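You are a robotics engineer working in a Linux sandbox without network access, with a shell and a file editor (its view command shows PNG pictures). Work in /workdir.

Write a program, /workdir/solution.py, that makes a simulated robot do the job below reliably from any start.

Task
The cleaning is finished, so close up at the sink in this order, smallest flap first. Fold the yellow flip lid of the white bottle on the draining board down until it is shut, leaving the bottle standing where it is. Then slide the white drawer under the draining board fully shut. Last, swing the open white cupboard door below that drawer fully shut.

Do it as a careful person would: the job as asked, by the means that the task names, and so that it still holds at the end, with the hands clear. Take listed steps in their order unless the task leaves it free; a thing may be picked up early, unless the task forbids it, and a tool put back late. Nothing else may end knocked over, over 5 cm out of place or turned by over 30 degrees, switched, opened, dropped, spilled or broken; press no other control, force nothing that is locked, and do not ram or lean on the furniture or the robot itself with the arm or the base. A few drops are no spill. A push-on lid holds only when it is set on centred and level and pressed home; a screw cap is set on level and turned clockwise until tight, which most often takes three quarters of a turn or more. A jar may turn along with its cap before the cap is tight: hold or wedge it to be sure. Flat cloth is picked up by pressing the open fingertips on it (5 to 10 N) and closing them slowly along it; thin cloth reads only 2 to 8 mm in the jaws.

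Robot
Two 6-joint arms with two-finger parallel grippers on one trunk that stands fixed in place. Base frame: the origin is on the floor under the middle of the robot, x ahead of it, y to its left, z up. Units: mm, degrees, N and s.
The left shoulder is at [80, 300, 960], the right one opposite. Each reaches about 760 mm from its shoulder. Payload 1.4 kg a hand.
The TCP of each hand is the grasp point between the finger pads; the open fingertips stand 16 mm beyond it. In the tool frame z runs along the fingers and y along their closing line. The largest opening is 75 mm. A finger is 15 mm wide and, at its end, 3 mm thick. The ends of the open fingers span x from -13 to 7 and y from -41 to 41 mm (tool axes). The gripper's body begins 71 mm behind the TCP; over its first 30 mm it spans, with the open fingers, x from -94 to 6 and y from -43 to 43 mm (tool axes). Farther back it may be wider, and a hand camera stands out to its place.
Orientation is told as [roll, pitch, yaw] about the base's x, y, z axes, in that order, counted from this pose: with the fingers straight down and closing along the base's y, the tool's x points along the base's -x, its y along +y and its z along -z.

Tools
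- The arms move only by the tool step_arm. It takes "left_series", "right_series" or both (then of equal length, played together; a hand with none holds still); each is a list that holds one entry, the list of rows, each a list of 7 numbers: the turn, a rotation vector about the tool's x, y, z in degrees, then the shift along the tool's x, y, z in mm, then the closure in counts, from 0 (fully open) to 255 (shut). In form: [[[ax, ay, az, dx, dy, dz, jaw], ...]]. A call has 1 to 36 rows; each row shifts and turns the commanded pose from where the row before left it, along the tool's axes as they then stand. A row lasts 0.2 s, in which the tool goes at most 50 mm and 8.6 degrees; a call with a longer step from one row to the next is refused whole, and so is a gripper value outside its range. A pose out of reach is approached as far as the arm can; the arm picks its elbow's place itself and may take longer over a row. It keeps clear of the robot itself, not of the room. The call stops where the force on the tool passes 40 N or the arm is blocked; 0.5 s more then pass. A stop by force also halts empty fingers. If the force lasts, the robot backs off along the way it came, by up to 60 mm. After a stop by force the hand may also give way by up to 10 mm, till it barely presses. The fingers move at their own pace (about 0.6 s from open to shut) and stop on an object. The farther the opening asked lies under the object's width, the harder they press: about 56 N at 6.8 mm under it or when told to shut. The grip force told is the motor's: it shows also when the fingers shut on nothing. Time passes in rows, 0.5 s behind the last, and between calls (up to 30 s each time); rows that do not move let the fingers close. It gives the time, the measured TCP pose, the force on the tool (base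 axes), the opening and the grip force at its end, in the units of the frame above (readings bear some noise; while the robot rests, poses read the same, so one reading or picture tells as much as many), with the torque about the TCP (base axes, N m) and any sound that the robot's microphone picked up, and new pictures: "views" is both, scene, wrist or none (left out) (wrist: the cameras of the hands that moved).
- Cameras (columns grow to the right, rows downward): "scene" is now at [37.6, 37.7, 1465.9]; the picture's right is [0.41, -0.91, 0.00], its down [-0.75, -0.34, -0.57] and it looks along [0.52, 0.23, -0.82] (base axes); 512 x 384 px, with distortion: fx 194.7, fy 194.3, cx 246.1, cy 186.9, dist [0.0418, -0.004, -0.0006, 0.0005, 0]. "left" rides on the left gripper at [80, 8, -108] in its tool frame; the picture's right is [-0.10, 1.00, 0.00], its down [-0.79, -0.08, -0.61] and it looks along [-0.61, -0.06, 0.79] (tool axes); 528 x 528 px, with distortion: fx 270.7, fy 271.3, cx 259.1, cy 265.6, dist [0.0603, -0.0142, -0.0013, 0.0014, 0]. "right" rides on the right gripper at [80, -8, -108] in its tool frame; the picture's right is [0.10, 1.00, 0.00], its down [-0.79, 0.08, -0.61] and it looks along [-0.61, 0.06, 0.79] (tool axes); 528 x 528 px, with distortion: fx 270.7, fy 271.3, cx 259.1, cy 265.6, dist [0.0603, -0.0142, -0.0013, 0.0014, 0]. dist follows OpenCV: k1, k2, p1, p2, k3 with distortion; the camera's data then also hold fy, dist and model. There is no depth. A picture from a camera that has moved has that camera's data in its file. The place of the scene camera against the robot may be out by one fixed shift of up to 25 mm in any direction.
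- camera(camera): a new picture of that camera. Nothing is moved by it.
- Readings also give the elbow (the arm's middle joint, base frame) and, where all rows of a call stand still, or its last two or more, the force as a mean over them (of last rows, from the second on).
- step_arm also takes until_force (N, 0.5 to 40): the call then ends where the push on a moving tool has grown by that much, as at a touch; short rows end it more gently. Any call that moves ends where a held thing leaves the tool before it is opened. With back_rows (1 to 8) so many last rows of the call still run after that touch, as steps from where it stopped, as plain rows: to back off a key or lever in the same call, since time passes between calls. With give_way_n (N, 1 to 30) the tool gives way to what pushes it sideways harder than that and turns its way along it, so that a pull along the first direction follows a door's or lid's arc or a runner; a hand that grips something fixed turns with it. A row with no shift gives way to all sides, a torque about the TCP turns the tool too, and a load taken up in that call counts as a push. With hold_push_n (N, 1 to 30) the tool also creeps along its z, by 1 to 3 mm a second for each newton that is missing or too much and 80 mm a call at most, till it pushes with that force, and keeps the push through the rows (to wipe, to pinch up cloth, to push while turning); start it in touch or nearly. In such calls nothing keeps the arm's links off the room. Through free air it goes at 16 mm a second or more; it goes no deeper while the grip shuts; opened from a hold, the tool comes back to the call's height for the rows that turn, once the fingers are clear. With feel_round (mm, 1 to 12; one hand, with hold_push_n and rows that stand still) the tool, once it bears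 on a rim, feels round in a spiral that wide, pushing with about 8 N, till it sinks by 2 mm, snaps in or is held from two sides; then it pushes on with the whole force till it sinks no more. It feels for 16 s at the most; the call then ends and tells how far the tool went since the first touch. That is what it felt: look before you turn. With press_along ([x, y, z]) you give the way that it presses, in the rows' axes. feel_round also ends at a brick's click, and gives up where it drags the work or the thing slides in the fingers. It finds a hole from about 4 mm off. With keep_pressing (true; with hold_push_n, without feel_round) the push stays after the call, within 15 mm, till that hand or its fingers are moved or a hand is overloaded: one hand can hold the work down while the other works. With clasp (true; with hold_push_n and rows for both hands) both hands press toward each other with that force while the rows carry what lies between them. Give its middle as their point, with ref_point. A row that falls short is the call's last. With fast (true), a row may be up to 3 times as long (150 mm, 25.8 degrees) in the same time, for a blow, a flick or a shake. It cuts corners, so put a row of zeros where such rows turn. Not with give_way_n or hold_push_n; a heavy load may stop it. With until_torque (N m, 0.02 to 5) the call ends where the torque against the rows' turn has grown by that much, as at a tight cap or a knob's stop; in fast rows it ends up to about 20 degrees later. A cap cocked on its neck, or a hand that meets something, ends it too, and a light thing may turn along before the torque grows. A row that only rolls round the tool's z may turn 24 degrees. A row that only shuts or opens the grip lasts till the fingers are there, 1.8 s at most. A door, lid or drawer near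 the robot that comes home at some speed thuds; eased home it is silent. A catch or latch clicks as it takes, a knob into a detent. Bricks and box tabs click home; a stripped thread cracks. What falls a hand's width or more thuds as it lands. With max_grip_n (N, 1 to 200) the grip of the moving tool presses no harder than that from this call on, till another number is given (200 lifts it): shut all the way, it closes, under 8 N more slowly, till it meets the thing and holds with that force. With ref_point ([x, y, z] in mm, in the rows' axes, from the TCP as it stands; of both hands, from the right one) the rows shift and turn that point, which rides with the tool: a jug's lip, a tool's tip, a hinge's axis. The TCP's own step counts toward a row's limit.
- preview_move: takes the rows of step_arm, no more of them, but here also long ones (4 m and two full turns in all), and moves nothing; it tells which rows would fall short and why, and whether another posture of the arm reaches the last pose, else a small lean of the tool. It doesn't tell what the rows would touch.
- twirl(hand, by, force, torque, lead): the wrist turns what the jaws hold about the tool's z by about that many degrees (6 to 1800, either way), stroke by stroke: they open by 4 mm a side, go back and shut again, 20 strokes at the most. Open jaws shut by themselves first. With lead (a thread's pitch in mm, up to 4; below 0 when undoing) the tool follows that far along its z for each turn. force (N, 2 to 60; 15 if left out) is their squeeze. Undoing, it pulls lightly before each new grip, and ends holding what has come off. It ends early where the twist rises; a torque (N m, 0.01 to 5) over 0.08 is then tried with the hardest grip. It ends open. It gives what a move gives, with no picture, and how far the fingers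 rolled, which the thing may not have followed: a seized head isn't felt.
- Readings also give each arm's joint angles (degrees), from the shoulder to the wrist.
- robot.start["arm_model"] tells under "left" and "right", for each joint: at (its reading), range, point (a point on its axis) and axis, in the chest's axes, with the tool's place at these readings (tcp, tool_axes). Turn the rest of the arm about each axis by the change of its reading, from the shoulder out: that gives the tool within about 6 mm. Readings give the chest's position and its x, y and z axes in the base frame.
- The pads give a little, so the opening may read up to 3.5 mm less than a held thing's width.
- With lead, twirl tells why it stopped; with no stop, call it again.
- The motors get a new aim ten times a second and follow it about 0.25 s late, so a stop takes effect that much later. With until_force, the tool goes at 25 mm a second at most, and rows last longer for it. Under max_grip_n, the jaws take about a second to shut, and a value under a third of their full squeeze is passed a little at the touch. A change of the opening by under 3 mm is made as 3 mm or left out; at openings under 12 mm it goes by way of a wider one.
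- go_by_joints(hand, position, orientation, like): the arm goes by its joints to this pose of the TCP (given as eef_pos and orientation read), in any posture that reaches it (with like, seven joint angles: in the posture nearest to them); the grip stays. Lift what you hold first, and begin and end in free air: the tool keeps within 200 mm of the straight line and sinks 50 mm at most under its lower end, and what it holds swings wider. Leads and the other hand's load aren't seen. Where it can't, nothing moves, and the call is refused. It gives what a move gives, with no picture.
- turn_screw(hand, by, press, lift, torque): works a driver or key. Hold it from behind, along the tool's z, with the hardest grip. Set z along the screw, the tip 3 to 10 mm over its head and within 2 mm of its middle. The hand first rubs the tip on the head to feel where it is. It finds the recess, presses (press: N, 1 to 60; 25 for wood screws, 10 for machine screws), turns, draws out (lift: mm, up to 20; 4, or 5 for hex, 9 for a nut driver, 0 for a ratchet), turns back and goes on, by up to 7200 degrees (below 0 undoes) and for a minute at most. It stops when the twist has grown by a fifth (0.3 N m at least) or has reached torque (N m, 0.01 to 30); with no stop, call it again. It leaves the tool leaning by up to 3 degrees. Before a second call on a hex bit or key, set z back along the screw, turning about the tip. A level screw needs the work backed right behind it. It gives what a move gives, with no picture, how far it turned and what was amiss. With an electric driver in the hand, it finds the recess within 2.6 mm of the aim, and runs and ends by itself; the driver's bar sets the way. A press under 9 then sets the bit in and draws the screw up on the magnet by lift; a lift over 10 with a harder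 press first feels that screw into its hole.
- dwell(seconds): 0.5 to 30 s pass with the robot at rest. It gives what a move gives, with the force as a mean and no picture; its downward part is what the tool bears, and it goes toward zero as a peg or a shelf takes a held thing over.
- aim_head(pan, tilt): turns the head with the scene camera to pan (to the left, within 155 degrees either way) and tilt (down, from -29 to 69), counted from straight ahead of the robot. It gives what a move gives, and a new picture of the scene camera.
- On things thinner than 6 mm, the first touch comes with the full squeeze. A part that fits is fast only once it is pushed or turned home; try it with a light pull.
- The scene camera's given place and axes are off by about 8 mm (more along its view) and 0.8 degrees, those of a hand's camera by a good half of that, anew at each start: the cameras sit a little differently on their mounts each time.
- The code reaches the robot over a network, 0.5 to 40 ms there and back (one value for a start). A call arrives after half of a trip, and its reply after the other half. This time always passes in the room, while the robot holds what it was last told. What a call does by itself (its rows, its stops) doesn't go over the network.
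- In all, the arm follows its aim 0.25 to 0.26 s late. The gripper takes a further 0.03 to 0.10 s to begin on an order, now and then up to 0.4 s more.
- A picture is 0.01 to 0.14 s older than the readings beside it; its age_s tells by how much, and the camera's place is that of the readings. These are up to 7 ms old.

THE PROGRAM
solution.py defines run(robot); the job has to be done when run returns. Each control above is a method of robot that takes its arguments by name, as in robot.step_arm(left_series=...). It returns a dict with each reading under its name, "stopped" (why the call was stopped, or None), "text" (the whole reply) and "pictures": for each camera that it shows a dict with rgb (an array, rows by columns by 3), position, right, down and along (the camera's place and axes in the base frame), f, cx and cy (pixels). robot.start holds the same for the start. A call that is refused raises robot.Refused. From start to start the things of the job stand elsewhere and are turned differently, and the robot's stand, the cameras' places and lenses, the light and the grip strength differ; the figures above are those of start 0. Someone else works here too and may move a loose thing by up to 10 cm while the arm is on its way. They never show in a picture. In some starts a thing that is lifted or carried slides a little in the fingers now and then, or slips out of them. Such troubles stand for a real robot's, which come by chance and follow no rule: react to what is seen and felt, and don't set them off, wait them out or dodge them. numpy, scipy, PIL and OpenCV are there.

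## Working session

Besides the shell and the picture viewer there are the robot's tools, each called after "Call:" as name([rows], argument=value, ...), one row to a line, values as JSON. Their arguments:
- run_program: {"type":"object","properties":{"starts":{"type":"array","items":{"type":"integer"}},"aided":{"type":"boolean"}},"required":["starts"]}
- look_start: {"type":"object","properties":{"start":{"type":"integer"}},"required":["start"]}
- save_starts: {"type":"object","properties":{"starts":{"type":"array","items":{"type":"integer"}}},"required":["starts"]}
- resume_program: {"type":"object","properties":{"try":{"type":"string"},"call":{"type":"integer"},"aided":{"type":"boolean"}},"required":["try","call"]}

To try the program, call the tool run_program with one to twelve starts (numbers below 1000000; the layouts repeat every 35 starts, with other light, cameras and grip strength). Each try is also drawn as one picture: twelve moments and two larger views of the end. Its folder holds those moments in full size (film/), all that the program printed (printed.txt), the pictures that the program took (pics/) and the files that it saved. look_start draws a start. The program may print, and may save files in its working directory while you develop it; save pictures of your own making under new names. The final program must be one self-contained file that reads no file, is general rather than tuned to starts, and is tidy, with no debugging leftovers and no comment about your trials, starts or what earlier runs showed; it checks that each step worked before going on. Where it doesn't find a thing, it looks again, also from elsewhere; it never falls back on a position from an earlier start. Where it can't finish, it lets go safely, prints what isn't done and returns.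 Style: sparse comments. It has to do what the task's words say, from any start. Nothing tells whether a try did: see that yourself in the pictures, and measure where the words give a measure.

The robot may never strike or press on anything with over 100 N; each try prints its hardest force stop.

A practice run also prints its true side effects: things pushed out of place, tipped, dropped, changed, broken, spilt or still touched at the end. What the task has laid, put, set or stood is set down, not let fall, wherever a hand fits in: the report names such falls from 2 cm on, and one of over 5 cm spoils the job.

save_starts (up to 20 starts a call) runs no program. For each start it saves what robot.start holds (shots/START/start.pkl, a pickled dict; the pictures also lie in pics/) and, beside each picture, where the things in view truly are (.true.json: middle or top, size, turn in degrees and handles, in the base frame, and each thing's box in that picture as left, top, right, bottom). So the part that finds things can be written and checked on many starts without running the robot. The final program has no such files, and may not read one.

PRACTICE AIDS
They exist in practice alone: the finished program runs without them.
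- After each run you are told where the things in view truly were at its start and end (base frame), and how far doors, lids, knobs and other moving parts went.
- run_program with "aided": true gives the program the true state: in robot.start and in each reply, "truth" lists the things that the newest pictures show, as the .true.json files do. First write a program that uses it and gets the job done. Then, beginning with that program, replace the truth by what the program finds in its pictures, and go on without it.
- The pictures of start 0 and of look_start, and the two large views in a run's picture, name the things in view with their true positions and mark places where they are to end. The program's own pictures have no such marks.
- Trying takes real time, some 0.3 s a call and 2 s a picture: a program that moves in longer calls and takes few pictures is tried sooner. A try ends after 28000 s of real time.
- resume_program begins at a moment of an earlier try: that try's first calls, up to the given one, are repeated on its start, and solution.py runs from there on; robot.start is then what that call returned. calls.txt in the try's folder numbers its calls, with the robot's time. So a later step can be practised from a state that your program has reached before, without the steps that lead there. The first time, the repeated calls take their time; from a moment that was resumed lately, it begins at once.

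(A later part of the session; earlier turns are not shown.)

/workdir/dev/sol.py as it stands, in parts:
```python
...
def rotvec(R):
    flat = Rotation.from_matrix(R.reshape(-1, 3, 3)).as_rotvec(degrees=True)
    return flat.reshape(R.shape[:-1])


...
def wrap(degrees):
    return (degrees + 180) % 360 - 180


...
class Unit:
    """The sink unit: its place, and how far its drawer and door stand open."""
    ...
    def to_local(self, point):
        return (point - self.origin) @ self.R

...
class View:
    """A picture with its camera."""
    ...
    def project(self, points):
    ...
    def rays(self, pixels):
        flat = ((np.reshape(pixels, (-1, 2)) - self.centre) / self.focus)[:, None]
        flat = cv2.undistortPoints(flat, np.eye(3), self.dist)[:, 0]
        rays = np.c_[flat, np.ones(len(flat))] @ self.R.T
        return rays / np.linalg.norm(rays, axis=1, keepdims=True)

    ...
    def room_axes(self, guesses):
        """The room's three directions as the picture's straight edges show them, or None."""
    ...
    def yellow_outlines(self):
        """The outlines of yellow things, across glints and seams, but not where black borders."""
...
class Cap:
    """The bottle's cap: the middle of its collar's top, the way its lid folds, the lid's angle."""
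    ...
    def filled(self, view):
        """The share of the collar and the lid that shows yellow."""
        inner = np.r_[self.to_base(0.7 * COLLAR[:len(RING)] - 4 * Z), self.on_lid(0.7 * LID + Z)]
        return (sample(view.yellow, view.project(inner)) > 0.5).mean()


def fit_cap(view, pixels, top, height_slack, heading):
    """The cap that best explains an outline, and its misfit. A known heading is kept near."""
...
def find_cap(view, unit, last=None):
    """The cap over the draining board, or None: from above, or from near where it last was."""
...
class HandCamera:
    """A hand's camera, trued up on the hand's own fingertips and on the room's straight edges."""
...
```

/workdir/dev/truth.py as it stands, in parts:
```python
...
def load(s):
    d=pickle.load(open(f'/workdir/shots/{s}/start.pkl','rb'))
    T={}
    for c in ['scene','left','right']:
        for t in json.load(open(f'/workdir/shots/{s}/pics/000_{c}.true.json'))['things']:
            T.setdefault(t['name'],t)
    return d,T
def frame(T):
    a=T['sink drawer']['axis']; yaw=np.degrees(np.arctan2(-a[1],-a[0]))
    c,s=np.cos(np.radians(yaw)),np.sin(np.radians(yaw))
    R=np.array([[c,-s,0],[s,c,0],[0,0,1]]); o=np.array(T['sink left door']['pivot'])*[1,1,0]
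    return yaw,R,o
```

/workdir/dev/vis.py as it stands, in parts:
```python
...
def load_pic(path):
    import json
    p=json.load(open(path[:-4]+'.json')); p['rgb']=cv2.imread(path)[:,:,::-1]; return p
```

```bash
cd /workdir/dev && cat p_unit.py p_vis.py p_find.py
```

```text
class Unit:
    """The sink unit: its place, and how far its drawer and door stand open."""

    def __init__(self, origin, yaw, drawer=0.0, door=0.0):
        self.origin, self.yaw, self.R = np.array(origin, float), yaw, turn(Z, yaw)
        self.drawer, self.door = drawer, door

    def to_base(self, local):
        return np.asarray(local, float) @ self.R.T + self.origin

    def to_local(self, point):
        return (point - self.origin) @ self.R

    def on_panel(self, name, local, opening):
        """Where points of the shut drawer or door lie when it is that far open."""
        return self.to_base(local - opening * X if name == "drawer" else local @ turn(Z, opening))

    def boxes(self, drawer=None, door=None):
        drawer = self.drawer if drawer is None else drawer
        door = self.door if door is None else door
        fixed, hinged = (self.R, self.origin), (self.R @ turn(Z, -door), self.origin)
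        return [box([0, -2000, 0], [600, 0, BOARD_Z], *fixed),
                box([-6, -2000, DRAWER_Z[1]], [600, 0, BOARD_Z + 5], *fixed),
                box([-5, 0, 0], [600, 1500, 905], *fixed),
                box([200, 0, 0], [600, 1500, 2000], *fixed),
                box([-35, -2000, 620], [0, -740, 790], *fixed),
                box([-drawer, -PANEL_WIDTH, DRAWER_Z[0]], [50, 0, DRAWER_Z[1]], *fixed),
                box([-drawer - 35, -255, 744], [0, -141, 760], *fixed),
                box([0, -PANEL_WIDTH, DOOR_Z[0]], [18, 0, DOOR_Z[1]], *hinged),
                box([-35, -361, 518], [0, -345, 632], *hinged)]

    def bottles(self, cap):
        """Room for the bottle, and for whatever stands behind it on the board."""
        x, y, _ = self.to_local(cap)
        return [box([-42, -42, -210], [42, 42, 48], self.R, cap),
                box([x + 90, -1300, 0], [600, 0, 1160], self.R, self.origin)]


class Panel:
    """The drawer or the door, as something to push shut."""

    def __init__(self, unit, name):
        self.unit, self.name = unit, name
        if name == "drawer":
            self.spots = list(itertools.product((-65, -90, -305, -335), (735, 760, 780)))
        else:
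            self.spots = list(itertools.product((-170, -210, -250, -290), (560, 600, 630)))

    def opening(self):
        return getattr(self.unit, self.name)

    def place(self, spots, opening):
        """Points on the face, the way they move as it shuts, and the heading of that way."""
        local = np.insert(np.asarray(spots, float), 0, 0, axis=-1)
        if self.name == "drawer":
            return self.unit.to_base(local - opening * X), self.unit.R @ X, self.unit.yaw
        swing = turn(Z, -opening)
        return self.unit.to_base(local @ swing.T), self.unit.R @ swing @ X, self.unit.yaw - opening

    def pose(self, choice, opening, standoff):
        """Tool poses for choices of (y, z, heading, dip, roll)."""
        point, way, heading = self.place(choice[..., :2], opening)
        R = pointing((heading + self.unit.yaw) / 2 + choice[..., 2], choice[..., 3], choice[..., 4])
        return point - standoff * way - apply(R, TIP), R

    def plans(self, arms, extra):
        """Ways to push, best first: stiff at the wrist, with room around the hand."""
        full, found = self.opening(), []
        stages = [(0, -20), (full, STANDOFF), (0, 0), (full / 2, 0), (full, 0)]
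        for arm in arms:
            choices = np.array([(*spot, *tool) for spot, tool in itertools.product(
                self.spots, itertools.product(range(-45, 46, 15), range(0, 51, 10), (-80, -40, 0, 40, 80)))], float)
            gap, cost = np.full(len(choices), np.inf), np.zeros(len(choices))
            for opening, standoff in stages:
                q, short = arm.ik(*self.pose(choices, opening, standoff))
                good = short < 1
                gap = np.minimum(gap, arm.clearance(q, ROBOT_BODY) - 10)
                if standoff >= 0:
                    boxes = self.unit.boxes(**{self.name: opening}) + extra
                    gap = np.minimum(gap, arm.clearance(q, boxes, skip=4))
                    good &= arm.clearance(q, boxes, skip=2) > 3
                give = arm.give(q, 10 * self.place(choices[:, :2], opening)[1])
                cost = np.maximum(cost, np.linalg.norm(give[:, 3:], axis=1))
                good &= gap > 10
                choices, gap, cost = choices[good], gap[good], cost[good]
                if not len(choices):
                    break
            cost += 0.4 * np.maximum(45 - gap, 0) + np.abs(choices[:, 4]) / 80
            found += [(c, g, arm, choice) for c, g, choice in zip(cost, gap, choices)]
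        return sorted(found, key=lambda plan: plan[0])


def sample(image, pixels, *layer):
    """The image's values at the nearest pixels; zero outside it."""
    x, y = np.moveaxis(np.rint(np.clip(pixels, -1, 9999)).astype(int), -1, 0)
    inside = (x >= 0) & (y >= 0) & (x < image.shape[1]) & (y < image.shape[0])
    return image[y * inside, x * inside, *layer] * inside


class View:
    """A picture with its camera."""

    def __init__(self, picture):
        self.rgb = np.ascontiguousarray(picture["rgb"], np.uint8)
        self.gray = cv2.cvtColor(self.rgb, cv2.COLOR_RGB2GRAY)
        self.position = np.array(picture["position"], float)
        axes = np.array([picture["right"], picture["down"], picture["along"]], float)
        self.R = Rotation.from_matrix(axes.T).as_matrix()
        self.focus = np.array([picture["f"], picture.get("fy", picture["f"])])
        self.centre = np.array([picture["cx"], picture["cy"]])
        self.dist = np.array(picture.get("dist", np.zeros(5)), float)

    def project(self, points):
        x, y, z = np.moveaxis((points - self.position) @ self.R, -1, 0)
        x, y = x / np.maximum(z, 1), y / np.maximum(z, 1)
        k1, k2, p1, p2, k3 = self.dist
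        r2 = np.minimum(x * x + y * y, 3)
        gain = 1 + r2 * (k1 + r2 * (k2 + r2 * k3))
        bent = [x * gain + 2 * p1 * x * y + p2 * (r2 + 2 * x * x),
                y * gain + 2 * p2 * x * y + p1 * (r2 + 2 * y * y)]
        return np.stack(bent, -1) * self.focus + self.centre

    def rays(self, pixels):
        flat = ((np.reshape(pixels, (-1, 2)) - self.centre) / self.focus)[:, None]
        flat = cv2.undistortPoints(flat, np.eye(3), self.dist)[:, 0]
        rays = np.c_[flat, np.ones(len(flat))] @ self.R.T
        return rays / np.linalg.norm(rays, axis=1, keepdims=True)

    @cached_property
    def doubled(self):
        return cv2.resize(self.gray, None, fx=2, fy=2, interpolation=cv2.INTER_CUBIC)

    @cached_property
    def unhidden(self):
        """1 wherever the robot's own black parts are not in the way."""
        black = cv2.morphologyEx(np.uint8(self.gray < 60), cv2.MORPH_OPEN, np.ones((11, 11)))
        return 1 - cv2.dilate(black, np.ones((9, 9)))

    def room_axes(self, guesses):
        """The room's three directions as the picture's straight edges show them, or None."""
        ends = cv2.createLineSegmentDetector(cv2.LSD_REFINE_STD, 0.7).detect(self.doubled)[0]
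        if ends is None:
            return None
        ends = ends.reshape(-1, 2, 2) / 2 - 0.25
        length = np.linalg.norm(ends[:, 0] - ends[:, 1], axis=1)
        keep = (length > 10) & (sample(self.unhidden, ends.mean(1)) > 0)
        if keep.sum() < 12:
            return None
        normals = np.cross(self.rays(ends[keep, 0]), self.rays(ends[keep, 1]))
        normals /= np.linalg.norm(normals, axis=1, keepdims=True)
        weights = np.minimum(length[keep], 60) ** 1.5
        votes = np.exp(-(np.abs(normals @ guesses).min(-1) / 0.02) ** 2) @ weights
        axes = guesses[votes.argmax()]
        for tolerance in np.radians(np.repeat([1.5, 1.0, 0.7, 0.5], 3)):
            along = axes.T[np.abs(normals @ axes).argmin(1)]
            miss = (normals * along).sum(1)
            J = np.cross(along, normals)
            Jw = J.T * weights / (1 + (miss / tolerance) ** 2) ** 2
            axes = from_rotvec(np.degrees(np.linalg.solve(Jw @ J + np.eye(3), -Jw @ miss))) @ axes
        return axes

    @cached_property
    def edge_nearness(self):
        """One over the distance to an edge, for 24 directions of the step from dark to light."""
        image = cv2.GaussianBlur(np.log(self.doubled + np.float32(40)), (0, 0), 1.3)
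        dx, dy = (np.int16(1000 * cv2.Sobel(image, -1, *d)) for d in ((1, 0), (0, 1)))
        edges = cv2.Canny(dx, dy, 60, 120, L2gradient=True) > 0
        direction = np.degrees(np.arctan2(dy, dx))
        layers = [np.uint8(~edges | (np.abs(wrap(direction - 15 * i)) > 19)) for i in range(24)]
        return np.dstack([2 / (cv2.distanceTransform(layer, cv2.DIST_L2, 3) + 0.01)
                          for layer in layers])

    def support(self, edges, tolerance):
        """For short edges with the dark side on their left: how well the picture shows each."""
        pixels = self.project(edges)
        direction = bearing(pixels[..., 1, :] - pixels[..., 0, :]) + 90
        layer = np.rint(direction / 15).astype(int) % 24
        near = (tolerance * sample(self.edge_nearness, 2 * pixels[..., 0, :] + 0.5, layer)) ** 2
        return near / (1 + near)

    @cached_property
    def yellow(self):
        """How yellow each pixel is, with the colour cast taken out; over 0.5 on yellow things."""
        image = cv2.GaussianBlur(self.rgb.astype(np.float32), (0, 0), 0.6)
        plain = image[(self.gray > np.median(self.gray)) & (image.max(-1) < 250)]
        cast = np.median(plain / plain.mean(1, keepdims=True), 0) if len(plain) else np.ones(3)
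        r, g, b = np.moveaxis(image / cast.astype(np.float32), -1, 0)
        chroma = np.minimum(r, 1.4 * g) - b
        golden = (chroma > 0.4 * r) & (chroma > 30) & (g > 0.52 * r)
        peak = cv2.dilate(chroma * golden, np.ones((5, 5)))
        level = np.where(peak > 0, chroma / np.maximum(peak, 1), 0)
        return np.where(cv2.erode(np.uint8(golden), np.ones((3, 3))), 1, level).astype(np.float32)

    def yellow_outlines(self):
        """The outlines of yellow things, across glints and seams, but not where black borders."""
        mask = np.uint8(cv2.resize(self.yellow, None, fx=3, fy=3) > 0.5)
        light = cv2.erode(cv2.dilate(self.rgb.max(-1), np.ones((3, 3))), np.ones((9, 9)))
        count, groups = cv2.connectedComponents(cv2.dilate(mask, np.ones((25, 25))))
        areas, outlines = np.bincount(groups[mask > 0], minlength=count), []
        for group in np.flatnonzero(areas > 300):
            size = min(int(np.sqrt(areas[group]) / 14), 16) * 2 + 1
            disc = cv2.getStructuringElement(cv2.MORPH_ELLIPSE, (size, size))
            patch = cv2.morphologyEx(mask * (groups == group), cv2.MORPH_CLOSE, disc)
            contours = cv2.findContours(patch, cv2.RETR_EXTERNAL, cv2.CHAIN_APPROX_NONE)[0]
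            pixels = (np.concatenate(contours)[:, 0] - 1) / 3
            outlines.append(pixels[sample(light, pixels) > 55])
        return [pixels for pixels in outlines if len(pixels) > 50]

    def fingertip(self, root, tip):
        """The pixel of a dark finger's end near where it is expected, or None."""
        root, tip = self.project(np.array([root, tip]))
        ahead = (tip - root) / np.linalg.norm(tip - root)
        grid = np.dstack(np.meshgrid(*[np.arange(-120, 121) / 3] * 2))
        pixels = np.float32(tip + grid @ np.array([[-ahead[1], ahead[0]], ahead]))
        patch = cv2.remap(self.gray, pixels, None, cv2.INTER_CUBIC)
        x, y = np.moveaxis(grid[84:133, 96:145], -1, 0)
        wedge = np.float32(np.clip(np.maximum(y, np.abs(x) + y / 2 - 1.8), -0.8, 0.8))
        match = cv2.matchTemplate(np.log(np.float32(np.clip(patch, 30, 160))), wedge, cv2.TM_CCOEFF_NORMED)
        _, best, _, (column, row) = cv2.minMaxLoc(match)
        return pixels[row + 36, column + 24] if best > 0.8 else None


def trace(*corners, pitch=25.0, both=False):
    """Short edges along a line; with both, a thin dark line instead of a step."""
    corners, edges = np.array(corners, float), []
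    for a, b in zip(corners, corners[1:]):
        length = np.linalg.norm(b - a)
        count = max(1, round(length / pitch))
        points = a + (np.arange(count)[:, None] + 0.5) / count * (b - a)
        edges += [np.stack([points, points + sign * (b - a) / length], 1) for sign in (1, -1)[:1 + both]]
    return np.concatenate(edges)


def basin(y):
    t = np.radians(np.arange(0, 361, 9))
    a, b = (np.sign(c) * np.abs(c) ** 0.53 for c in (np.cos(t), np.sin(t)))
    return trace(*np.c_[212 + 161 * a, y + 181 * b, np.full(len(t), 855)], pitch=40)


def handle(*feet):
    a, b = np.insert(np.array(feet, float), 0, 0, axis=1)
    return trace(a, a - 28 * X, b - 28 * X, b, pitch=14, both=True)


FIXED_EDGES = np.concatenate([
    basin(-612), basin(-1018),
    trace([0, 0, 855], [0, -1230, 855], pitch=70),
    trace([0, 0, 105], [0, 0, 820], pitch=40),
    trace([0, 18, 820], [0, 18, 105], pitch=40),
    trace([0, -814, 820], [0, -814, 105], pitch=50, both=True),
    trace([0, -1224, 820], [0, -1224, 105], pitch=70),
    trace([0, -1224, 100], [0, -500, 100], pitch=60),
    trace([0, 20, 892], [0, 600, 892], pitch=30),
    trace([0, 600, 868], [0, 20, 868], pitch=30),
    trace([442, -737, 859], [392, -737, 859], [392, -892, 859], [442, -892, 859]),
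    handle([-766, 605], [-766, 700])[::3], handle([-861, 605], [-861, 700])[::3]])
PANEL_EDGES = {
    "drawer": np.concatenate([
        handle([-148, 752], [-248, 752]),
        trace([16, -20, 824], [16, -380, 824], pitch=35),
        trace([0, -403, 824], [0, -403, 675], [0, -200, 675]),
        trace([0, 0, 675], [0, 0, 824])]),
    "door": np.concatenate([
        handle([-352, 525], [-352, 625]),
        trace([16, -180, 675], [16, -400, 675], pitch=20),
        trace([9, -404, 675], [9, -404, 105], pitch=50, both=True)])}


def find_unit(view):
    """The unit as the head's picture shows it, or None. The view is levelled on it."""
    axes = view.room_axes(turn(Z, np.arange(90.0)))
    if axes is None:
        return None
    floor = np.array(list(itertools.product(range(250, 1001, 20), range(-500, 1301, 20), [0])))
    steps = np.array(list(itertools.product(range(-3, 4), repeat=3)))
    fits = []
    for R in axes @ turn(Z, [0, 90, 180, 270]):
        if R[:, 0] @ view.R[:, 2] < -0.2:
            continue
        edges = FIXED_EDGES @ R.T
        origins = view.position + (floor - view.position[2] * Z) @ R.T
        rough = view.support(origins[:, None, None] + edges, 4).mean(1)
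        for _ in range(6):
            origin = origins[rough.argmax()]
            rough[np.linalg.norm(origins - origin, axis=1) < 70] = 0
            for step, tolerance in (12, 2.5), (4, 1.5), (1.5, 1.0):
                trials = origin + step * steps
                scores = view.support(trials[:, None, None] + edges, tolerance).mean(1)
                origin = trials[scores.argmax()]
            fits.append((scores.max(), origin, R))
    best, origin, R = max(fits, key=lambda fit: fit[0])
    view.fits = sorted([(round(f[0], 2), np.round(np.linalg.norm(f[1] - origin))) for f in fits])[::-1] #DEV
    if best < 0.45:
        return None
    level = turn(Z, bearing(R[:, 0])) @ R.T
    origin = view.position + level @ (origin - view.position)
    view.R, view.position = level @ view.R, view.position - origin[2] * Z
    return Unit(origin * [1, 1, 0], bearing(R[:, 0]))


def opening_seen(view, unit, name):
    """How far the drawer or the door stands open in a levelled view, and how surely."""
    trials = np.arange(-15, 250, 1.5) if name == "drawer" else np.arange(-2, 60, 0.25)
    edges = np.array([unit.on_panel(name, PANEL_EDGES[name], opening) for opening in trials])
    scores = view.support(edges, 1.2).mean(1)
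    view.curve = trials, scores
    return trials[scores.argmax()], scores.max()
```

```bash
cd /workdir/dev && cat p_cap.py p_job.py
```

```text
RING = turn(Z, np.arange(0, 360, 10.0)) @ X
COLLAR = np.r_[20 * RING, 20 * RING - 14.5 * Z]
LID = np.r_[19.75 * RING, 19.75 * RING + 9.6 * Z]
TAB = np.array(list(itertools.product((17, 23.2), (-6.8, 6.8), (2.4, 4.6))))
HINGE = np.array([-20.45, 0, 1.8])


class Cap:
    """The bottle's cap: the middle of its collar's top, the way its lid folds, the lid's angle."""

    def __init__(self, top, heading, angle):
        self.top, self.heading, self.angle = np.array(top, float), heading, angle
        self.R = turn(Z, heading)

    def to_base(self, local):
        return self.top + np.asarray(local, float) @ self.R.T

    def on_lid(self, local):
        return self.to_base((local - HINGE) @ turn(Y, self.angle) + HINGE)

    def outline_distance(self, view, pixels):
        """Signed distance in pixels from the yellow parts' outline, negative inside."""
        def distance(points):
            return (reach - (view.project(points) @ RING[:, :2].T).max(0)).max(1)

        reach = pixels @ RING[:, :2].T
        collar = distance(self.to_base(COLLAR))
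        if view.position[2] < self.top[2] + COLLAR[-1, 2]:
            collar = np.maximum(collar, -distance(self.to_base(COLLAR[len(RING):])))
        return np.min([collar, distance(self.on_lid(LID)), distance(self.on_lid(TAB))], 0)

    def filled(self, view):
        """The share of the collar and the lid that shows yellow."""
        inner = np.r_[self.to_base(0.7 * COLLAR[:len(RING)] - 4 * Z), self.on_lid(0.7 * LID + Z)]
        return (sample(view.yellow, view.project(inner)) > 0.5).mean()


def fit_cap(view, pixels, top, height_slack, heading):
    """The cap that best explains an outline, and its misfit. A known heading is kept near."""
    def misfit(x, count):
        some = pixels[::max(1, len(pixels) // count)]
        miss = (Cap(x[:3], *x[3:]).outline_distance(view, some) + 0.25) / 0.7
        miss = np.sign(miss) * np.sqrt(np.log1p(miss ** 2) / len(some))
        turned = 0 if heading is None else wrap(x[3] - heading) / 400
        return np.r_[miss, (x[2] - CAP_TOP) / height_slack, turned, min(x[4] + 3, 0), max(x[4] - 125, 0)]

    def solve(x, count, steps):
        return least_squares(misfit, x, args=(count,), x_scale=[1, 1, 1, 4, 4], max_nfev=steps)

    starts = itertools.product((heading or 0) + np.arange(0, 360, 60), (100, 50, 8))
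    rough = [solve([*(top - 8 * np.sin(np.radians(angle)) * Z + 0.1 * angle * (turn(Z, way) @ X)), way, angle], 50, 12)
             for way, angle in starts]
    fit = min((solve(r.x, 250, 30) for r in sorted(rough, key=lambda r: r.cost)[:3]), key=lambda r: r.cost)
    return Cap(fit.x[:3], wrap(fit.x[3]), fit.x[4]), 2 * fit.cost


def find_cap(view, unit, last=None):
    """The cap over the draining board, or None: from above, or from near where it last was."""
    found = []
    for pixels in view.yellow_outlines():
        ray = view.rays(pixels.mean(0))[0]
        if last is None:
            top = view.position + ray * (CAP_TOP + 8 - view.position[2]) / min(ray[2], -0.01)
        else:
            top = view.position + ray * np.linalg.norm(last.top - view.position)
        x, y, z = unit.to_local(top)
        if -50 < x < 480 and -450 < y < 50 and abs(z - CAP_TOP) < 80:
            cap, misfit = fit_cap(view, pixels, top, 150 if last else 3, last and last.heading)
            cap.misfit, cap.pixels = misfit, pixels #DEV
            if misfit < 1.8 and cap.filled(view) > 0.5 and abs(cap.top[2] - CAP_TOP) < 45:
                found.append((misfit, cap))
    return min(found, key=lambda fit: fit[0])[1] if found else None


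class HandCamera:
    """A hand's camera, trued up on the hand's own fingertips and on the room's straight edges."""

    TILTS = from_rotvec(np.array(list(itertools.product(np.arange(-7.5, 8, 1.5), repeat=3))))

    def __init__(self, arm):
        self.arm, self.shift, self.tilt = arm, None, np.eye(3)

    def picture(self, jaw=SHUT):
        self.arm.step([STILL[:6] + [jaw]], views="wrist")
        return View(self.arm.reply["pictures"][self.arm.hand])

    def calibrate(self):
        """Finds the camera's place on its mount from where it sees the open fingertips."""
        arm = self.arm
        arm.step([STILL[:6] + [OPEN]])
        view, tips = self.picture(OPEN), arm.p + OPEN_TIPS @ arm.R.T
        opened = arm.reply[f"{arm.hand}_width"] > 74
        arm.step([STILL])
        pixels = [view.fingertip(tip - 16 * arm.R[:, 2], tip) for tip in tips]
        if opened and all(pixel is not None for pixel in pixels):
            rays = view.rays(pixels)
            across = np.eye(3) - rays[:, :, None] * rays[:, None]
            shift = np.linalg.solve(across.sum(0), apply(across, tips).sum(0)) - view.position
            if np.linalg.norm(shift) < 30:
                self.shift = shift @ arm.R
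        note('calib', opened, self.shift) #DEV

    def view(self, unit):
        """A view that is true relative to the fingertips as they are read."""
        arm, view = self.arm, self.picture()
        axes = view.room_axes(self.TILTS @ unit.R)
        if axes is not None and np.linalg.norm(rotvec(unit.R @ axes.T)) < 10:
            self.tilt = unit.R @ axes.T
        if self.shift is not None:
            view.position += arm.R @ self.shift
        pad = arm.p + arm.R @ PAD
        view.position, view.R = pad + self.tilt @ (view.position - pad), self.tilt @ view.R
        return view


# Places of the finger pad as (along the fold, above the collar, drawn back along the fingers).
FAR_LOOK = (-20, 30, 150)
NEAR_LOOK = (-60, 22, 45)
FOLD = [(-60, 22, 0), (-18, 22, 0), (-4, 19, 0), (4, 16, 0)]
HOVER, TOUCH = (12, 20, 0), (12, 4, 0)
LID_FORCES = (8, 12, 16, 20, 24, 28, 33)


class LidPlan:
    """A way to hold the level hand at the cap: its axes, and where along the hinge it bears."""

    def __init__(self, arm, R, aside):
        self.arm, self.R, self.aside = arm, R, aside

    def pose(self, cap, place):
        along, above, back = place
        local = np.stack(np.broadcast_arrays(along, self.aside, above), -1)
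        return cap.to_base(local) - apply(self.R, PAD + back * Z), self.R

    @classmethod
    def ranked(cls, arms, unit, cap):
        """Best first: dipped so that the tips bear, and about square to the fold."""
        slant, dip, aside = np.array(list(itertools.product(
            range(-125, 126, 5), (10, 7, 4, 2, 0, -2, -5), (0, -8, 8))), float).T
        R, found = pointing(cap.heading + slant, dip), []
        for arm in arms:
            good, short = np.ones(len(R), bool), 0
            for place in FAR_LOOK, FOLD[0], HOVER:
                q, miss = arm.ik(*cls(arm, R, aside).pose(cap, place))
                good &= (miss < 25) & (arm.clearance(q, unit.boxes() + ROBOT_BODY) > 25)
                short = np.maximum(short, miss)
            cost = (3 * short - dip + np.abs(aside) / 4 + np.abs(q[:, 4] - 90) / 20
                    + np.abs(np.abs(slant) - 80) / 10 + np.maximum(np.abs(slant) - 90, 0) / 3)
            found += [(cost[i], cls(arm, R[i], aside[i])) for i in np.flatnonzero(good)]
        return [plan for _, plan in sorted(found, key=lambda pair: pair[0])]


class Job:
    def __init__(self, robot):
        self.robot = robot
        self.arms = [Arm(robot, hand) for hand in ("left", "right")]
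        self.cameras = {arm: HandCamera(arm) for arm in self.arms}
        self.pan = robot.start["head pan, tilt"][0]
        self.head_shift = np.zeros(3)
        self.unit = self.cap = None

    def obstacles(self):
        return self.unit.boxes() + (self.unit.bottles(self.cap.top) if self.cap else [])

    def stow(self, but=None):
        for arm in self.arms:
            if arm is not but and np.abs(arm.q - STOWED).max() > 8:
                if not arm.travel(STOWED, self.obstacles()):
                    raise Failed(f"there is no way back for the {arm.hand} arm")

    def survey(self, want_cap=False):
        """Finds the unit, its drawer and its door with the head; returns the cap if it is seen."""
        seen = False
        for turned, tilt in (0, 52), (-15, 45), (15, 58), (-40, 50), (40, 50), (-80, 50), (80, 50):
            reply = self.robot.aim_head(pan=float(np.clip(self.pan + turned, -150, 150)), tilt=tilt)
            view = View(reply["pictures"]["scene"])
            view.position += self.head_shift
            unit = find_unit(view)
            if unit is None:
                note('no unit') #DEV
                continue
            (unit.drawer, drawer_sure), (unit.door, door_sure) = (
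                opening_seen(view, unit, name) for name in ("drawer", "door"))
            note('unit', unit.origin[:2], unit.yaw, view.fits[0][0], 'drawer', unit.drawer, drawer_sure, 'door', unit.door, door_sure) #DEV
            if drawer_sure > 0.45 and door_sure > 0.35:
                self.unit, seen = unit, True
                cap = find_cap(view, unit) if want_cap else None
                if cap: note(' cap', cap.top, wrap(cap.heading - unit.yaw), cap.angle, cap.misfit) #DEV
                if cap or not want_cap:
                    return cap
        if not seen:
            raise Failed("the sink unit is not to be seen")
        return None

    def look_at_cap(self, plan):
        """Updates the cap from the hand's camera and tells how far it was from its place."""
        cap = find_cap(self.cameras[plan.arm].view(self.unit), self.unit, self.cap)
        if cap is None:
            raise Failed("the bottle's cap is not to be seen")
        moved = np.linalg.norm(cap.top - self.cap.top) + abs(wrap(cap.heading - self.cap.heading)) / 3
        self.cap = cap
        note(' look', cap.top, 'hd', wrap(cap.heading - self.unit.yaw), 'ang', cap.angle, 'mis', cap.misfit, 'pad', (plan.arm.p + plan.arm.R @ PAD - cap.top) @ cap.R, 'tilt', rotvec(self.cameras[plan.arm].tilt) @ plan.R, TRUE(plan.arm.reply)) #DEV
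        return moved

    def go_near_cap(self, place):
        for plan in LidPlan.ranked(self.arms, self.unit, self.cap)[:6]:
            self.stow(but=plan.arm)
            if plan.arm.travel(plan.arm.ik(*plan.pose(self.cap, place))[0], self.obstacles()):
                note('plan', plan.arm.hand, 'slant', wrap(bearing(plan.R[:, 2]) - self.cap.heading), 'dip', -np.degrees(np.arcsin(plan.R[2, 2])), plan.aside) #DEV
                return plan
        raise Failed("the bottle is out of reach")

    def approach_cap(self):
        """Comes up to the cap in steps, and starts over if it is not where it was."""
        place = FAR_LOOK
        for _ in range(8):
            plan = self.go_near_cap(place)
            if place is FAR_LOOK and self.cameras[plan.arm].shift is None:
                self.cameras[plan.arm].calibrate()
            moved = self.look_at_cap(plan)
            if place is NEAR_LOOK and moved < 15:
                return plan
            place = NEAR_LOOK if moved < 60 else FAR_LOOK
        raise Failed("the bottle does not stay in one place")

    def fold_lid(self, plan):
        arm = plan.arm
        arm.settle(*plan.pose(self.cap, FOLD[0]))
        if self.look_at_cap(plan) > 15:
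            raise Failed("the bottle has been moved")
        arm.move([arm.nearest(*plan.pose(self.cap, place)) for place in FOLD[1:]], 7)
        if self.look_at_cap(plan) > 15 or self.cap.angle > 40:
            raise Failed("the lid did not fold down")

    def touch_lid(self, plan):
        """Lays the fingertips on the lid near its free edge, unless they lie there."""
        arm = plan.arm
        for _ in range(4):
            miss = plan.pose(self.cap, TOUCH)[0] - arm.p
            if np.linalg.norm(miss[:2]) < 4 and self.cap.angle < 9:
                return
            arm.move([arm.nearest(arm.aim[0] + (plan.pose(self.cap, HOVER)[0] - arm.p) * Z, plan.R)], 7)
            arm.settle(*plan.pose(self.cap, HOVER))
            arm.move([arm.nearest(arm.aim[0] - (HOVER[1] - TOUCH[1]) * Z, plan.R)], 5)
            if self.look_at_cap(plan) > 15:
                raise Failed("the bottle has been moved")
        if np.linalg.norm((plan.pose(self.cap, TOUCH)[0] - arm.p)[:2]) > 7:
            raise Failed("the fingers could not be laid on the lid")

    def lid_is_shut(self, arm):
        return self.cap.angle < (3.5 if "click" in arm.heard else 1.0)

    def shut_lid(self):
        self.cap = self.survey(want_cap=True)
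        if self.cap is None:
            raise Failed("the bottle's cap is not to be seen")
        plan = self.approach_cap()
        arm = plan.arm
        arm.heard = ""
        try:
            if self.cap.angle > 15:
                self.fold_lid(plan)
            for force in LID_FORCES:
                self.touch_lid(plan)
                arm.bear(-force * Z)
                note('press', force, arm.heard) #DEV
                self.look_at_cap(plan)
                if self.lid_is_shut(arm):
                    break
        finally:
            lifted = arm.aim[0] + 18 * Z
            arm.move([arm.nearest(lifted - back * plan.R[:, 2], plan.R) for back in (0, 130)], 20)
        self.look_at_cap(plan)
        if not self.lid_is_shut(arm):
            raise Failed("the lid does not snap shut")
        self.stow()
        self.match_head_to_hand()

    def match_head_to_hand(self):
        """Takes out the head camera's shift, from where it and the hand see the cap."""
        cap = self.survey(want_cap=True)
        if cap and np.linalg.norm((self.cap.top - cap.top)[:2]) < 45:
            shift = (self.cap.top - cap.top) * [1, 1, 0]
            self.head_shift += shift
            self.unit.origin += shift
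            note('head shift', shift, self.unit.origin) #DEV

    def push(self, panel, force):
        """Eases the panel home with the shut fingertips until it goes no farther."""
        opening = panel.opening()
        for _, gap, arm, choice in panel.plans(self.arms, self.unit.bottles(self.cap.top))[:6]:
            if arm.travel(arm.ik(*panel.pose(choice, opening, STANDOFF))[0], self.obstacles()):
                break
        else:
            raise Failed(f"the {panel.name} is out of reach")
        note('push', panel.name, arm.hand, choice, gap) #DEV
        arm.heard = ""
        path = [panel.pose(choice, opening, 15), panel.pose(choice, opening / 2, 15), panel.pose(choice, 0, 15)]
        free = arm.move(path, 6, until_force=20)
        stalls = 0
        for depth in range(8, -42, -7):
            if not free or stalls == 2:
                break
            before = arm.tip
            free = arm.move([arm.nearest(*panel.pose(choice, 0, depth))], 4, until_force=15)
            stalls = stalls + 1 if (arm.tip - before) @ self.unit.R[:, 0] < 3.5 else 0
            note('  ', depth, self.unit.to_local(arm.tip), arm.force @ self.unit.R, arm.heard, TRUE(arm.reply)) #DEV
        if force:
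            arm.bear(force * self.unit.R[:, 0])
        arm.move([arm.nearest(arm.p - STANDOFF * self.unit.R[:, 0], arm.aim[1])], 15)

    def shut_panel(self, name, leeway):
        for force in (0, 15, 25, 33):
            self.push(Panel(self.unit, name), force)
            self.stow()
            self.survey()
            if getattr(self.unit, name) < leeway:
                return
        raise Failed(f"the {name} does not go fully shut")


def TRUE(r): #DEV
    t = r.get('truth') or [] #DEV
    t = t['things'] if isinstance(t, dict) else t #DEV
    return [x.get('now', x['centre']) for x in t if x['name'] in ('cream cleaner flip lid', 'cream cleaner', 'sink drawer', 'sink left door')] #DEV


def run(robot):
    job = Job(robot)
    try:
        for arm in job.arms:
            arm.fold_up()
        job.shut_lid()
        job.shut_panel("drawer", 9)
        job.shut_panel("door", 4)
        print('DONE') #DEV
    except Failed as failure:
        print("FAILED", failure)
```

```bash
cd /workdir && ls runs | tail -12 && cat runs/017_start10/printed.txt | cut -c1-300 | head -40; ls runs/017_start10/pics; cat dev/tdbg.py; cat dev/vis.py | head -40; cat dev/truth.py
```

```text
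011_start24
011_start8
012_start8
013_start8
014_start24
014_start8
015_start8
016_start8
017_start0
017_start10
017_start23
017_start24
unit [740.1  82.9] -45.15 0.46 drawer 61.5 0.66 door 20.5 0.54
 cap [ 776.5  -72.7 1063.9] 87.72 101.62 0.24
   travel right [-4.5 -0.8 -3. ]
plan right slant -30.0 dip -2.0 8.0
calib True [ 6.   1.2 -5.4]
 look [ 794.   -95.3 1061.8] hd 86.48 ang 103.41 mis 0.4 pad [-154.   110.1   23.9] tilt [-0.6 -0.6  1.1] [100.0, 60.0, 20.0, [781.0, -96.0, 962.0]]
   travel right [-2.7 -2.4  1.7]
plan right slant -25.0 dip -5.0 8.0
FAILED the bottle's cap is not to be seen
000_left.json
000_left.png
000_right.json
000_right.png
000_scene.json
000_scene.png
006_scene.json
006_scene.png
011_right.json
011_right.png
013_right.json
013_right.png
017_right.json
017_right.png
from sol import *; import sol,truth,sys,glob,re
from vis import load_pic
tiles=[]
for f in sys.argv[1:]:
    s=int(re.search(r'start(\d+)',f).group(1))%35
    d,T=truth.load(s); yaw,S,o=truth.frame(T)
    top=np.array(T['cream cleaner flip lid']['pivot'])+S@[0,20,-2]
    v=View(load_pic(f)); M=v.room_axes(HandCamera.TILTS@S); v.R=S@M.T@v.R
    c0=v.project(top); cs=sorted(v.yellow_outlines(),key=lambda c:np.linalg.norm(c.mean(0)-c0)); px=cs[0]
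    t=v.position+v.rays(px.mean(0))[0]*np.linalg.norm(top-v.position)
    cap,m=fit_cap(v,px,t,150,yaw+90)
    print(f[-30:],len(cs),(cap.top-top)@S,'hd %.1f ang %.1f mis %.2f fill %.2f'%(wrap(cap.heading-yaw),cap.angle,m,cap.filled(v)))
    c=px.mean(0).astype(int); g=np.stack(np.meshgrid(np.arange(-75,75,.4),np.arange(-75,75,.4)),-1)+c; n=len(g)
    im=cv2.remap(v.rgb,g.astype('f4'),None,cv2.INTER_CUBIC)[:,:,::-1].copy()
    dd=cap.outline_distance(v,g.reshape(-1,2)).reshape(g.shape[:2]); im[np.abs(dd)<0.2]=(255,0,0); pp=((px-c+75)*2.5).round().astype(int); pp=pp[((pp>=0)&(pp<n)).all(1)]; im[pp[:,1],pp[:,0]]=(0,0,255); tiles.append(im[::-1,::-1])
k=min(4,len(tiles)); tiles+=[tiles[0]*0]*(-len(tiles)%k)
cv2.imwrite('../v/a.png',np.vstack([np.hstack(tiles[i:i+k]) for i in range(0,len(tiles),k)]))
import cv2, numpy as np
from kin import *
class View:
    def __init__(s,pic):
        s.rgb=np.ascontiguousarray(pic['rgb'],np.uint8)
        s.pos=np.array(pic['position'],float)
        s.R=Rot.from_matrix(np.array([pic['right'],pic['down'],pic['along']],float).T).as_matrix()
        s.K=np.array([[pic['f'],0,pic['cx']],[0,pic.get('fy',pic['f']),pic['cy']],[0,0,1.]])
        s.dist=np.array(pic.get('dist',[0]*5),float)
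        s.gray=cv2.cvtColor(s.rgb,cv2.COLOR_RGB2GRAY)
    def project(s,P):
        c=(np.asarray(P,float)-s.pos)@s.R
        z=np.maximum(c[...,2],1e-3); x=c[...,0]/z; y=c[...,1]/z
        r2=np.minimum(x*x+y*y,4); k1,k2,p1,p2,k3=s.dist
        g=1+r2*(k1+r2*(k2+r2*k3))
        xd=x*g+2*p1*x*y+p2*(r2+2*x*x); yd=y*g+p1*(r2+2*y*y)+2*p2*x*y
        return np.stack([xd*s.K[0,0]+s.K[0,2],yd*s.K[1,1]+s.K[1,2]],-1)
    def rays(s,px):
        n=cv2.undistortPoints(np.asarray(px,float).reshape(-1,1,2),s.K,s.dist).reshape(-1,2)
        d=np.c_[n,np.ones(len(n))]@s.R.T
        return d/np.linalg.norm(d,axis=1,keepdims=True)
    def on_plane(s,px,n,off):
        d=s.rays(px); n=np.asarray(n,float)
        return s.pos+d*((off-s.pos@n)/(d@n))[:,None]
    def lines(s):
        big=cv2.resize(s.gray,None,fx=2,fy=2,interpolation=cv2.INTER_CUBIC)
        seg=cv2.createLineSegmentDetector(cv2.LSD_REFINE_STD,0.7).detect(big)[0].reshape(-1,4)/2-0.25
        L=np.hypot(*(seg[:,:2]-seg[:,2:]).T); seg,L=seg[L>10],L[L>10]
        n=np.cross(s.rays(seg[:,:2]),s.rays(seg[:,2:]))
        return n/np.linalg.norm(n,axis=1,keepdims=True),L,seg
def room_axes(n,L,yaw=None,tol=(3,2,1.2,0.8,0.6,0.5)):
    if yaw is None:
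        ys=np.arange(-45,45,1.)
        def sc(y):
            e=np.abs(n@rot([0,0,1],y)[:,:2]).min(1); return (L*np.exp(-(e/0.025)**2)*(np.abs(n[:,2])>0.06)).sum()
        yaw=ys[np.argmax([sc(y) for y in ys])]
    M=rot([0,0,1],yaw)
    for t in np.radians(tol):
        for _ in range(3):
            e=n@M; k=np.abs(e).argmin(1); r=e[np.arange(len(n)),k]
import pickle,json,numpy as np
def load(s):
    d=pickle.load(open(f'/workdir/shots/{s}/start.pkl','rb'))
    T={}
    for c in ['scene','left','right']:
        for t in json.load(open(f'/workdir/shots/{s}/pics/000_{c}.true.json'))['things']:
            T.setdefault(t['name'],t)
    return d,T
def frame(T):
    a=T['sink drawer']['axis']; yaw=np.degrees(np.arctan2(-a[1],-a[0]))
    c,s=np.cos(np.radians(yaw)),np.sin(np.radians(yaw))
    R=np.array([[c,-s,0],[s,c,0],[0,0,1]]); o=np.array(T['sink left door']['pivot'])*[1,1,0]
    return yaw,R,o
```

```bash
cd /workdir && cat runs/017_start24/printed.txt | cut -c1-300 | head; echo; cat runs/017_start23/printed.txt | cut -c1-260 | head -60; cat runs/017_start10/calls.txt | cut -c1-200
```

```text
unit [832.2  57.6] -45.28 0.58 drawer 60.0 0.66 door 20.25 0.6
 cap [ 816.5 -153.5 1064. ] 86.28 101.48 0.13
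FAILED the bottle is out of reach

unit [597.7 159.7] 0.52 0.69 drawer 60.0 0.73 door 20.25 0.56
 cap [ 736.     6.3 1064. ] 71.96 94.4 0.11
   travel left [-2.7  1.  -1.2]
plan left slant -90.0 dip 2.0 0.0
calib True [ 0.2 -1.7 -4. ]
 look [ 716.4   12.8 1074.9] hd 92.0 ang 99.64 mis 0.64 pad [ 25.8 129.8  26.1] tilt [-2.4  2.3  1.2] [100.0, 60.0, 20.0, [720.0, 14.0, 962.0]]
   travel left [1.3 3.3 1.4]
   travel right [-3.4 -1.7  0.8]
plan right slant -75.0 dip 7.0 8.0
 look [ 724.2   14.1 1067.7] hd 89.58 ang 99.37 mis 0.53 pad [-75.8  59.9  35.3] tilt [ 0.3  1.1 -1.8] [100.0, 60.0, 20.0, [720.0, 14.0, 962.0]]
 look [ 725.3   11.6 1068.4] hd 89.48 ang 99.64 mis 0.42 pad [-58.2   8.8  21.8] tilt [ 0.3  1.  -1.7] [100.0, 60.0, 20.0, [720.0, 14.0, 962.0]]
 look [ 724.5   14.1 1068.8] hd 89.75 ang 31.26 mis 0.59 pad [-1.3  6.9 23.7] tilt [ 0.4  1.1 -2. ] [31.1, 60.0, 20.0, [720.0, 14.0, 962.0]]
 look [ 722.7   15.5 1066. ] hd 88.84 ang 7.1 mis 0.52 pad [12.1  5.  12.9] tilt [ 0.8  1.2 -1.6] [4.3, 60.0, 20.0, [720.0, 15.0, 962.0]]
press 8 click
 look [ 724.1   14.7 1066.3] hd 76.41 ang 7.56 mis 0.87 pad [10.3  9.4 10.3] tilt [ 0.9  1.2 -1.5] [-0.0, 60.0, 20.0, [720.0, 14.0, 962.0]]
press 12 click
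 look [ 723.8   14.9 1066.3] hd 73.77 ang 8.6 mis 0.94 pad [ 9.7  9.8 10.4] tilt [ 0.9  0.9 -1.6] [-0.0, 60.0, 20.0, [720.0, 14.0, 962.0]]
   step 3 stopped in row 3 (right hand): the arm was blocked (hand on something outside); the commanded pose is now the measured one []
 look [ 724.6   12.6 1068.8] hd 95.06 ang -0.56 mis 0.48 pad [14.8  7.2  9.7] tilt [ 0.5  1.5 -1.8] [-0.0, 60.0, 20.0, [720.0, 14.0, 962.0]]
press 16 click
 look [ 723.9   13.  1068.7] hd 94.43 ang 0.01 mis 0.6 pad [14.9  4.7 10. ] tilt [ 0.6  1.6 -1.7] [-0.0, 60.0, 20.0, [720.0, 14.0, 962.0]]
 look [ 726.    16.2 1069.8] hd 130.39 ang -2.36 mis 0.36 pad [ 65.1 116.   25.7] tilt [ 0.4  1.1 -2. ] [-0.0, 60.0, 20.0, [720.0, 14.0, 962.0]]
   travel right [ 1.7 -1.4  1.8]
unit [596.2 160. ] 0.54 0.7 drawer 60.0 0.72 door 20.5 0.56
 cap [ 734.6    7.2 1064. ] -3.58 114.07 0.06
head shift [-8.6  9.1  0. ] [587.5 169.    0. ]
   travel right [1.  0.3 4.9]
push drawer right [-65. 780.   0.  10.   0.] 44.54
   8 [ -9.1 -62.8 787.1] [-4.6 -5.4  3.3] thud [-0.0, 0.3, 20.0, [720.0, 14.0, 962.0]]
   1 [ -7.2 -61.4 786.6] [-9.7 -6.2  4. ] thud [-0.0, -0.0, 20.0, [720.0, 14.0, 962.0]]
   -6 [ -6.5 -59.2 784.9] [-17.6 -11.1   8. ] thud [-0.0, -0.0, 20.0, [720.0, 14.0, 962.0]]
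   travel right [ 0.1 -1.   0.4]
unit [589.  167.9] 0.53 0.71 drawer 0.0 0.7 door 20.25 0.59
   travel right [-1.3  2.   1.6]
push door right [-290.  630.  -15.   20.   40.] 34.51
   8 [ -13.6 -286.8  633. ] [-7.7 -1.8  5.9] click [-0.0, 0.0, -0.0, [720.0, 14.0, 962.0]]
   step 2 stopped in row 2 (right hand): the force on the tool changed by as much as was asked; the commanded pose now lies on the row's line, as far along as the tool got []
   1 [ -13.8 -285.9  630.6] [-0.5 -0.3 -0.6] click [-0.0, 0.0, 0.0, [720.0, 14.0, 962.0]]
   travel right [ 2.5 -2.8  1.6]
unit [590.5 168. ] 0.54 0.72 drawer -3.0 0.66 door 0.75 0.53
DONE
1 0.7 s go_by_joints
2 4.2 s step_arm
3 5.0 s go_by_joints
4 8.4 s step_arm
5 9.4 s aim_head
6 11.7 s preview_move
7 16.2 s step_arm
8 18.2 s step_arm
9 18.9 s step_arm
10 20.2 s step_arm
11 20.9 s step_arm
12 23.9 s preview_move
13 25.1 s step_arm
14 25.8 s step_arm
```

View /workdir/runs/017_start10/pics/017_right.png

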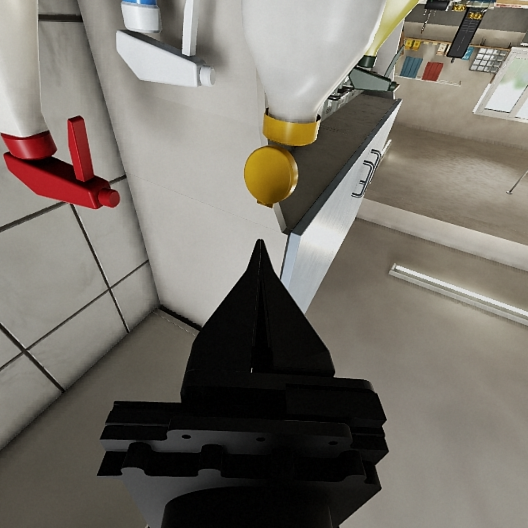

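```bash
cd /workdir/dev && cat ../runs/017_start10/pics/017_right.json; cat > t1.py <<'E'
from sol import *; from vis import load_pic
v=View(load_pic('../runs/017_start10/pics/017_right.png'))
unit=Unit([740.1,82.9,0],-45.15)
axes=v.room_axes(HandCamera.TILTS@unit.R); tilt=unit.R@axes.T; print(rotvec(tilt))
last=Cap([794,-95.3,1061.8],86.48-45.15,103)
v.R=tilt@v.R
for pixels in v.yellow_outlines():
    ray=v.rays(pixels.mean(0))[0]; top=v.position+ray*np.linalg.norm(last.top-v.position)
    print(len(pixels),unit.to_local(top))
    cap,m=fit_cap(v,pixels,top,150,last.heading); print(cap.top,cap.heading,cap.angle,m,cap.filled(v))
E
python t1.py
```

```text
{"position": [590.8, -184.8, 999.9], "right": [-0.2711, 0.9571, -0.1018], "down": [-0.6745, -0.1135, 0.7296], "along": [0.6868, 0.2664, 0.6763], "f": 270.7, "cx": 259.1, "cy": 265.6, "fy": 271.3, "dist": [0.0603, -0.0142, -0.0013, 0.0014, 0], "model": "radial", "age_s": 0.029}[ 1.  -0.2  0.8]
714 [ 107.6  -65.4 1007.6]
[ 804.1   -5.1 1009.4] 91.0158475288988 3.657787023607633 2.7416188747058663 0.25
147 [ 83.2 -64.2 997.3]
[ 607.6 -141.4  999.3] 153.85657749825293 21.95839222171778 1.1512272340187137 0.0
69 [  69.3  -64.8 1009.3]
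[ 853.3  105.4 1013.4] 27.800351473134413 94.34419767815808 0.5907739683903888 0.0
67 [  57.7  -65.9 1009.3]
[ 732.2   19.5 1009. ] 41.188139621048094 5.805775498454857 0.5850198826052496 0.0
686 [ 168.6  -97.3 1084.1]
[ 758.4 -111.  1068.2] 171.79636116451684 67.44469831248898 1.9506713329329604 0.8518518518518519
```

```bash
cd /workdir/dev && nproc && ls ../runs/*/pics/*_{left,right}.png | grep -v '/000_' | wc -l && cat > tfit.py <<'E'
from sol import *; import sol,truth,sys,glob,re,time
from vis import load_pic
from multiprocessing import Pool
def one(f):
    s=int(re.search(r'start(\d+)',f).group(1))%35
    d,T=truth.load(s); yaw,S,o=truth.frame(T)
    top=np.array(T['cream cleaner flip lid']['pivot'])+S@[0,20,-2]
    v=View(load_pic(f)); M=v.room_axes(HandCamera.TILTS@S)
    if M is None: return f,None
    v.R=S@M.T@v.R; c0=v.project(top)
    if not(30<c0[0]<500 and 30<c0[1]<500) or np.linalg.norm(top-v.position)>380 or (top-v.position)@v.R[:,2]<50: return f,None
    unit=Unit(o,yaw); rng=np.random.default_rng(1); out=[]; t=time.process_time()
    for k in range(3):
        last=Cap(top+rng.normal(0,1,3)*[12,12,5],yaw+90+rng.normal(0,12),100)
        cap=find_cap(v,unit,last)
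        out.append(None if cap is None else np.r_[(cap.top-top)@S,wrap(cap.heading-yaw),cap.angle,cap.misfit])
    return f,(out,(time.process_time()-t)/3,np.linalg.norm(top-v.position))
if __name__=='__main__':
    fs=sorted(f for f in glob.glob('../runs/*/pics/*.png') if re.search('(left|right).png',f) and '/000_' not in f and re.search(sys.argv[1],f))
    bad=n=0
    for f,r in Pool(4).imap(one,fs):
        if r is None: continue
        out,t,dist=r; n+=1
        ok=all(o is not None for o in out) and np.ptp(out,axis=0)[:3].max()<3 and np.ptp(out,axis=0)[4]<4
        bad+=not ok
        if not ok or len(sys.argv)>2: print(f[8:],'%.0f %.1fs'%(dist,t),*(out if not ok else out[:1]))
    print(bad,'of',n)
E
OMP_NUM_THREADS=1 OPENBLAS_NUM_THREADS=1 timeout 550 python tfit.py 'runs/01[3-7]'
```

```text
2
202
017_start0/pics/017_left.png 176 0.5s [  6.    3.3  -0.3 108.1  94.9   0.7] [  8.4   4.1  -0.2  89.3 100.2   0.6] [  6.    3.3  -0.3 108.2  95.    0.7]
017_start10/pics/011_right.png 299 2.5s [-226.9  952.3  -12.2   83.5    2.7    0.3] [ 11.6  13.1   5.5  86.4 103.6   0.4] [ 11.6  13.1   5.5  86.4 103.6   0.4]
017_start10/pics/017_right.png 220 1.8s [  7.    9.3   4.9  89.1 101.4   0.5] [ -11.3  -37.1    1.1 -134.9   84.8    1.8] [ -11.3  -36.9    1.1 -135.3   84.4    1.8]
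3 of 41
```

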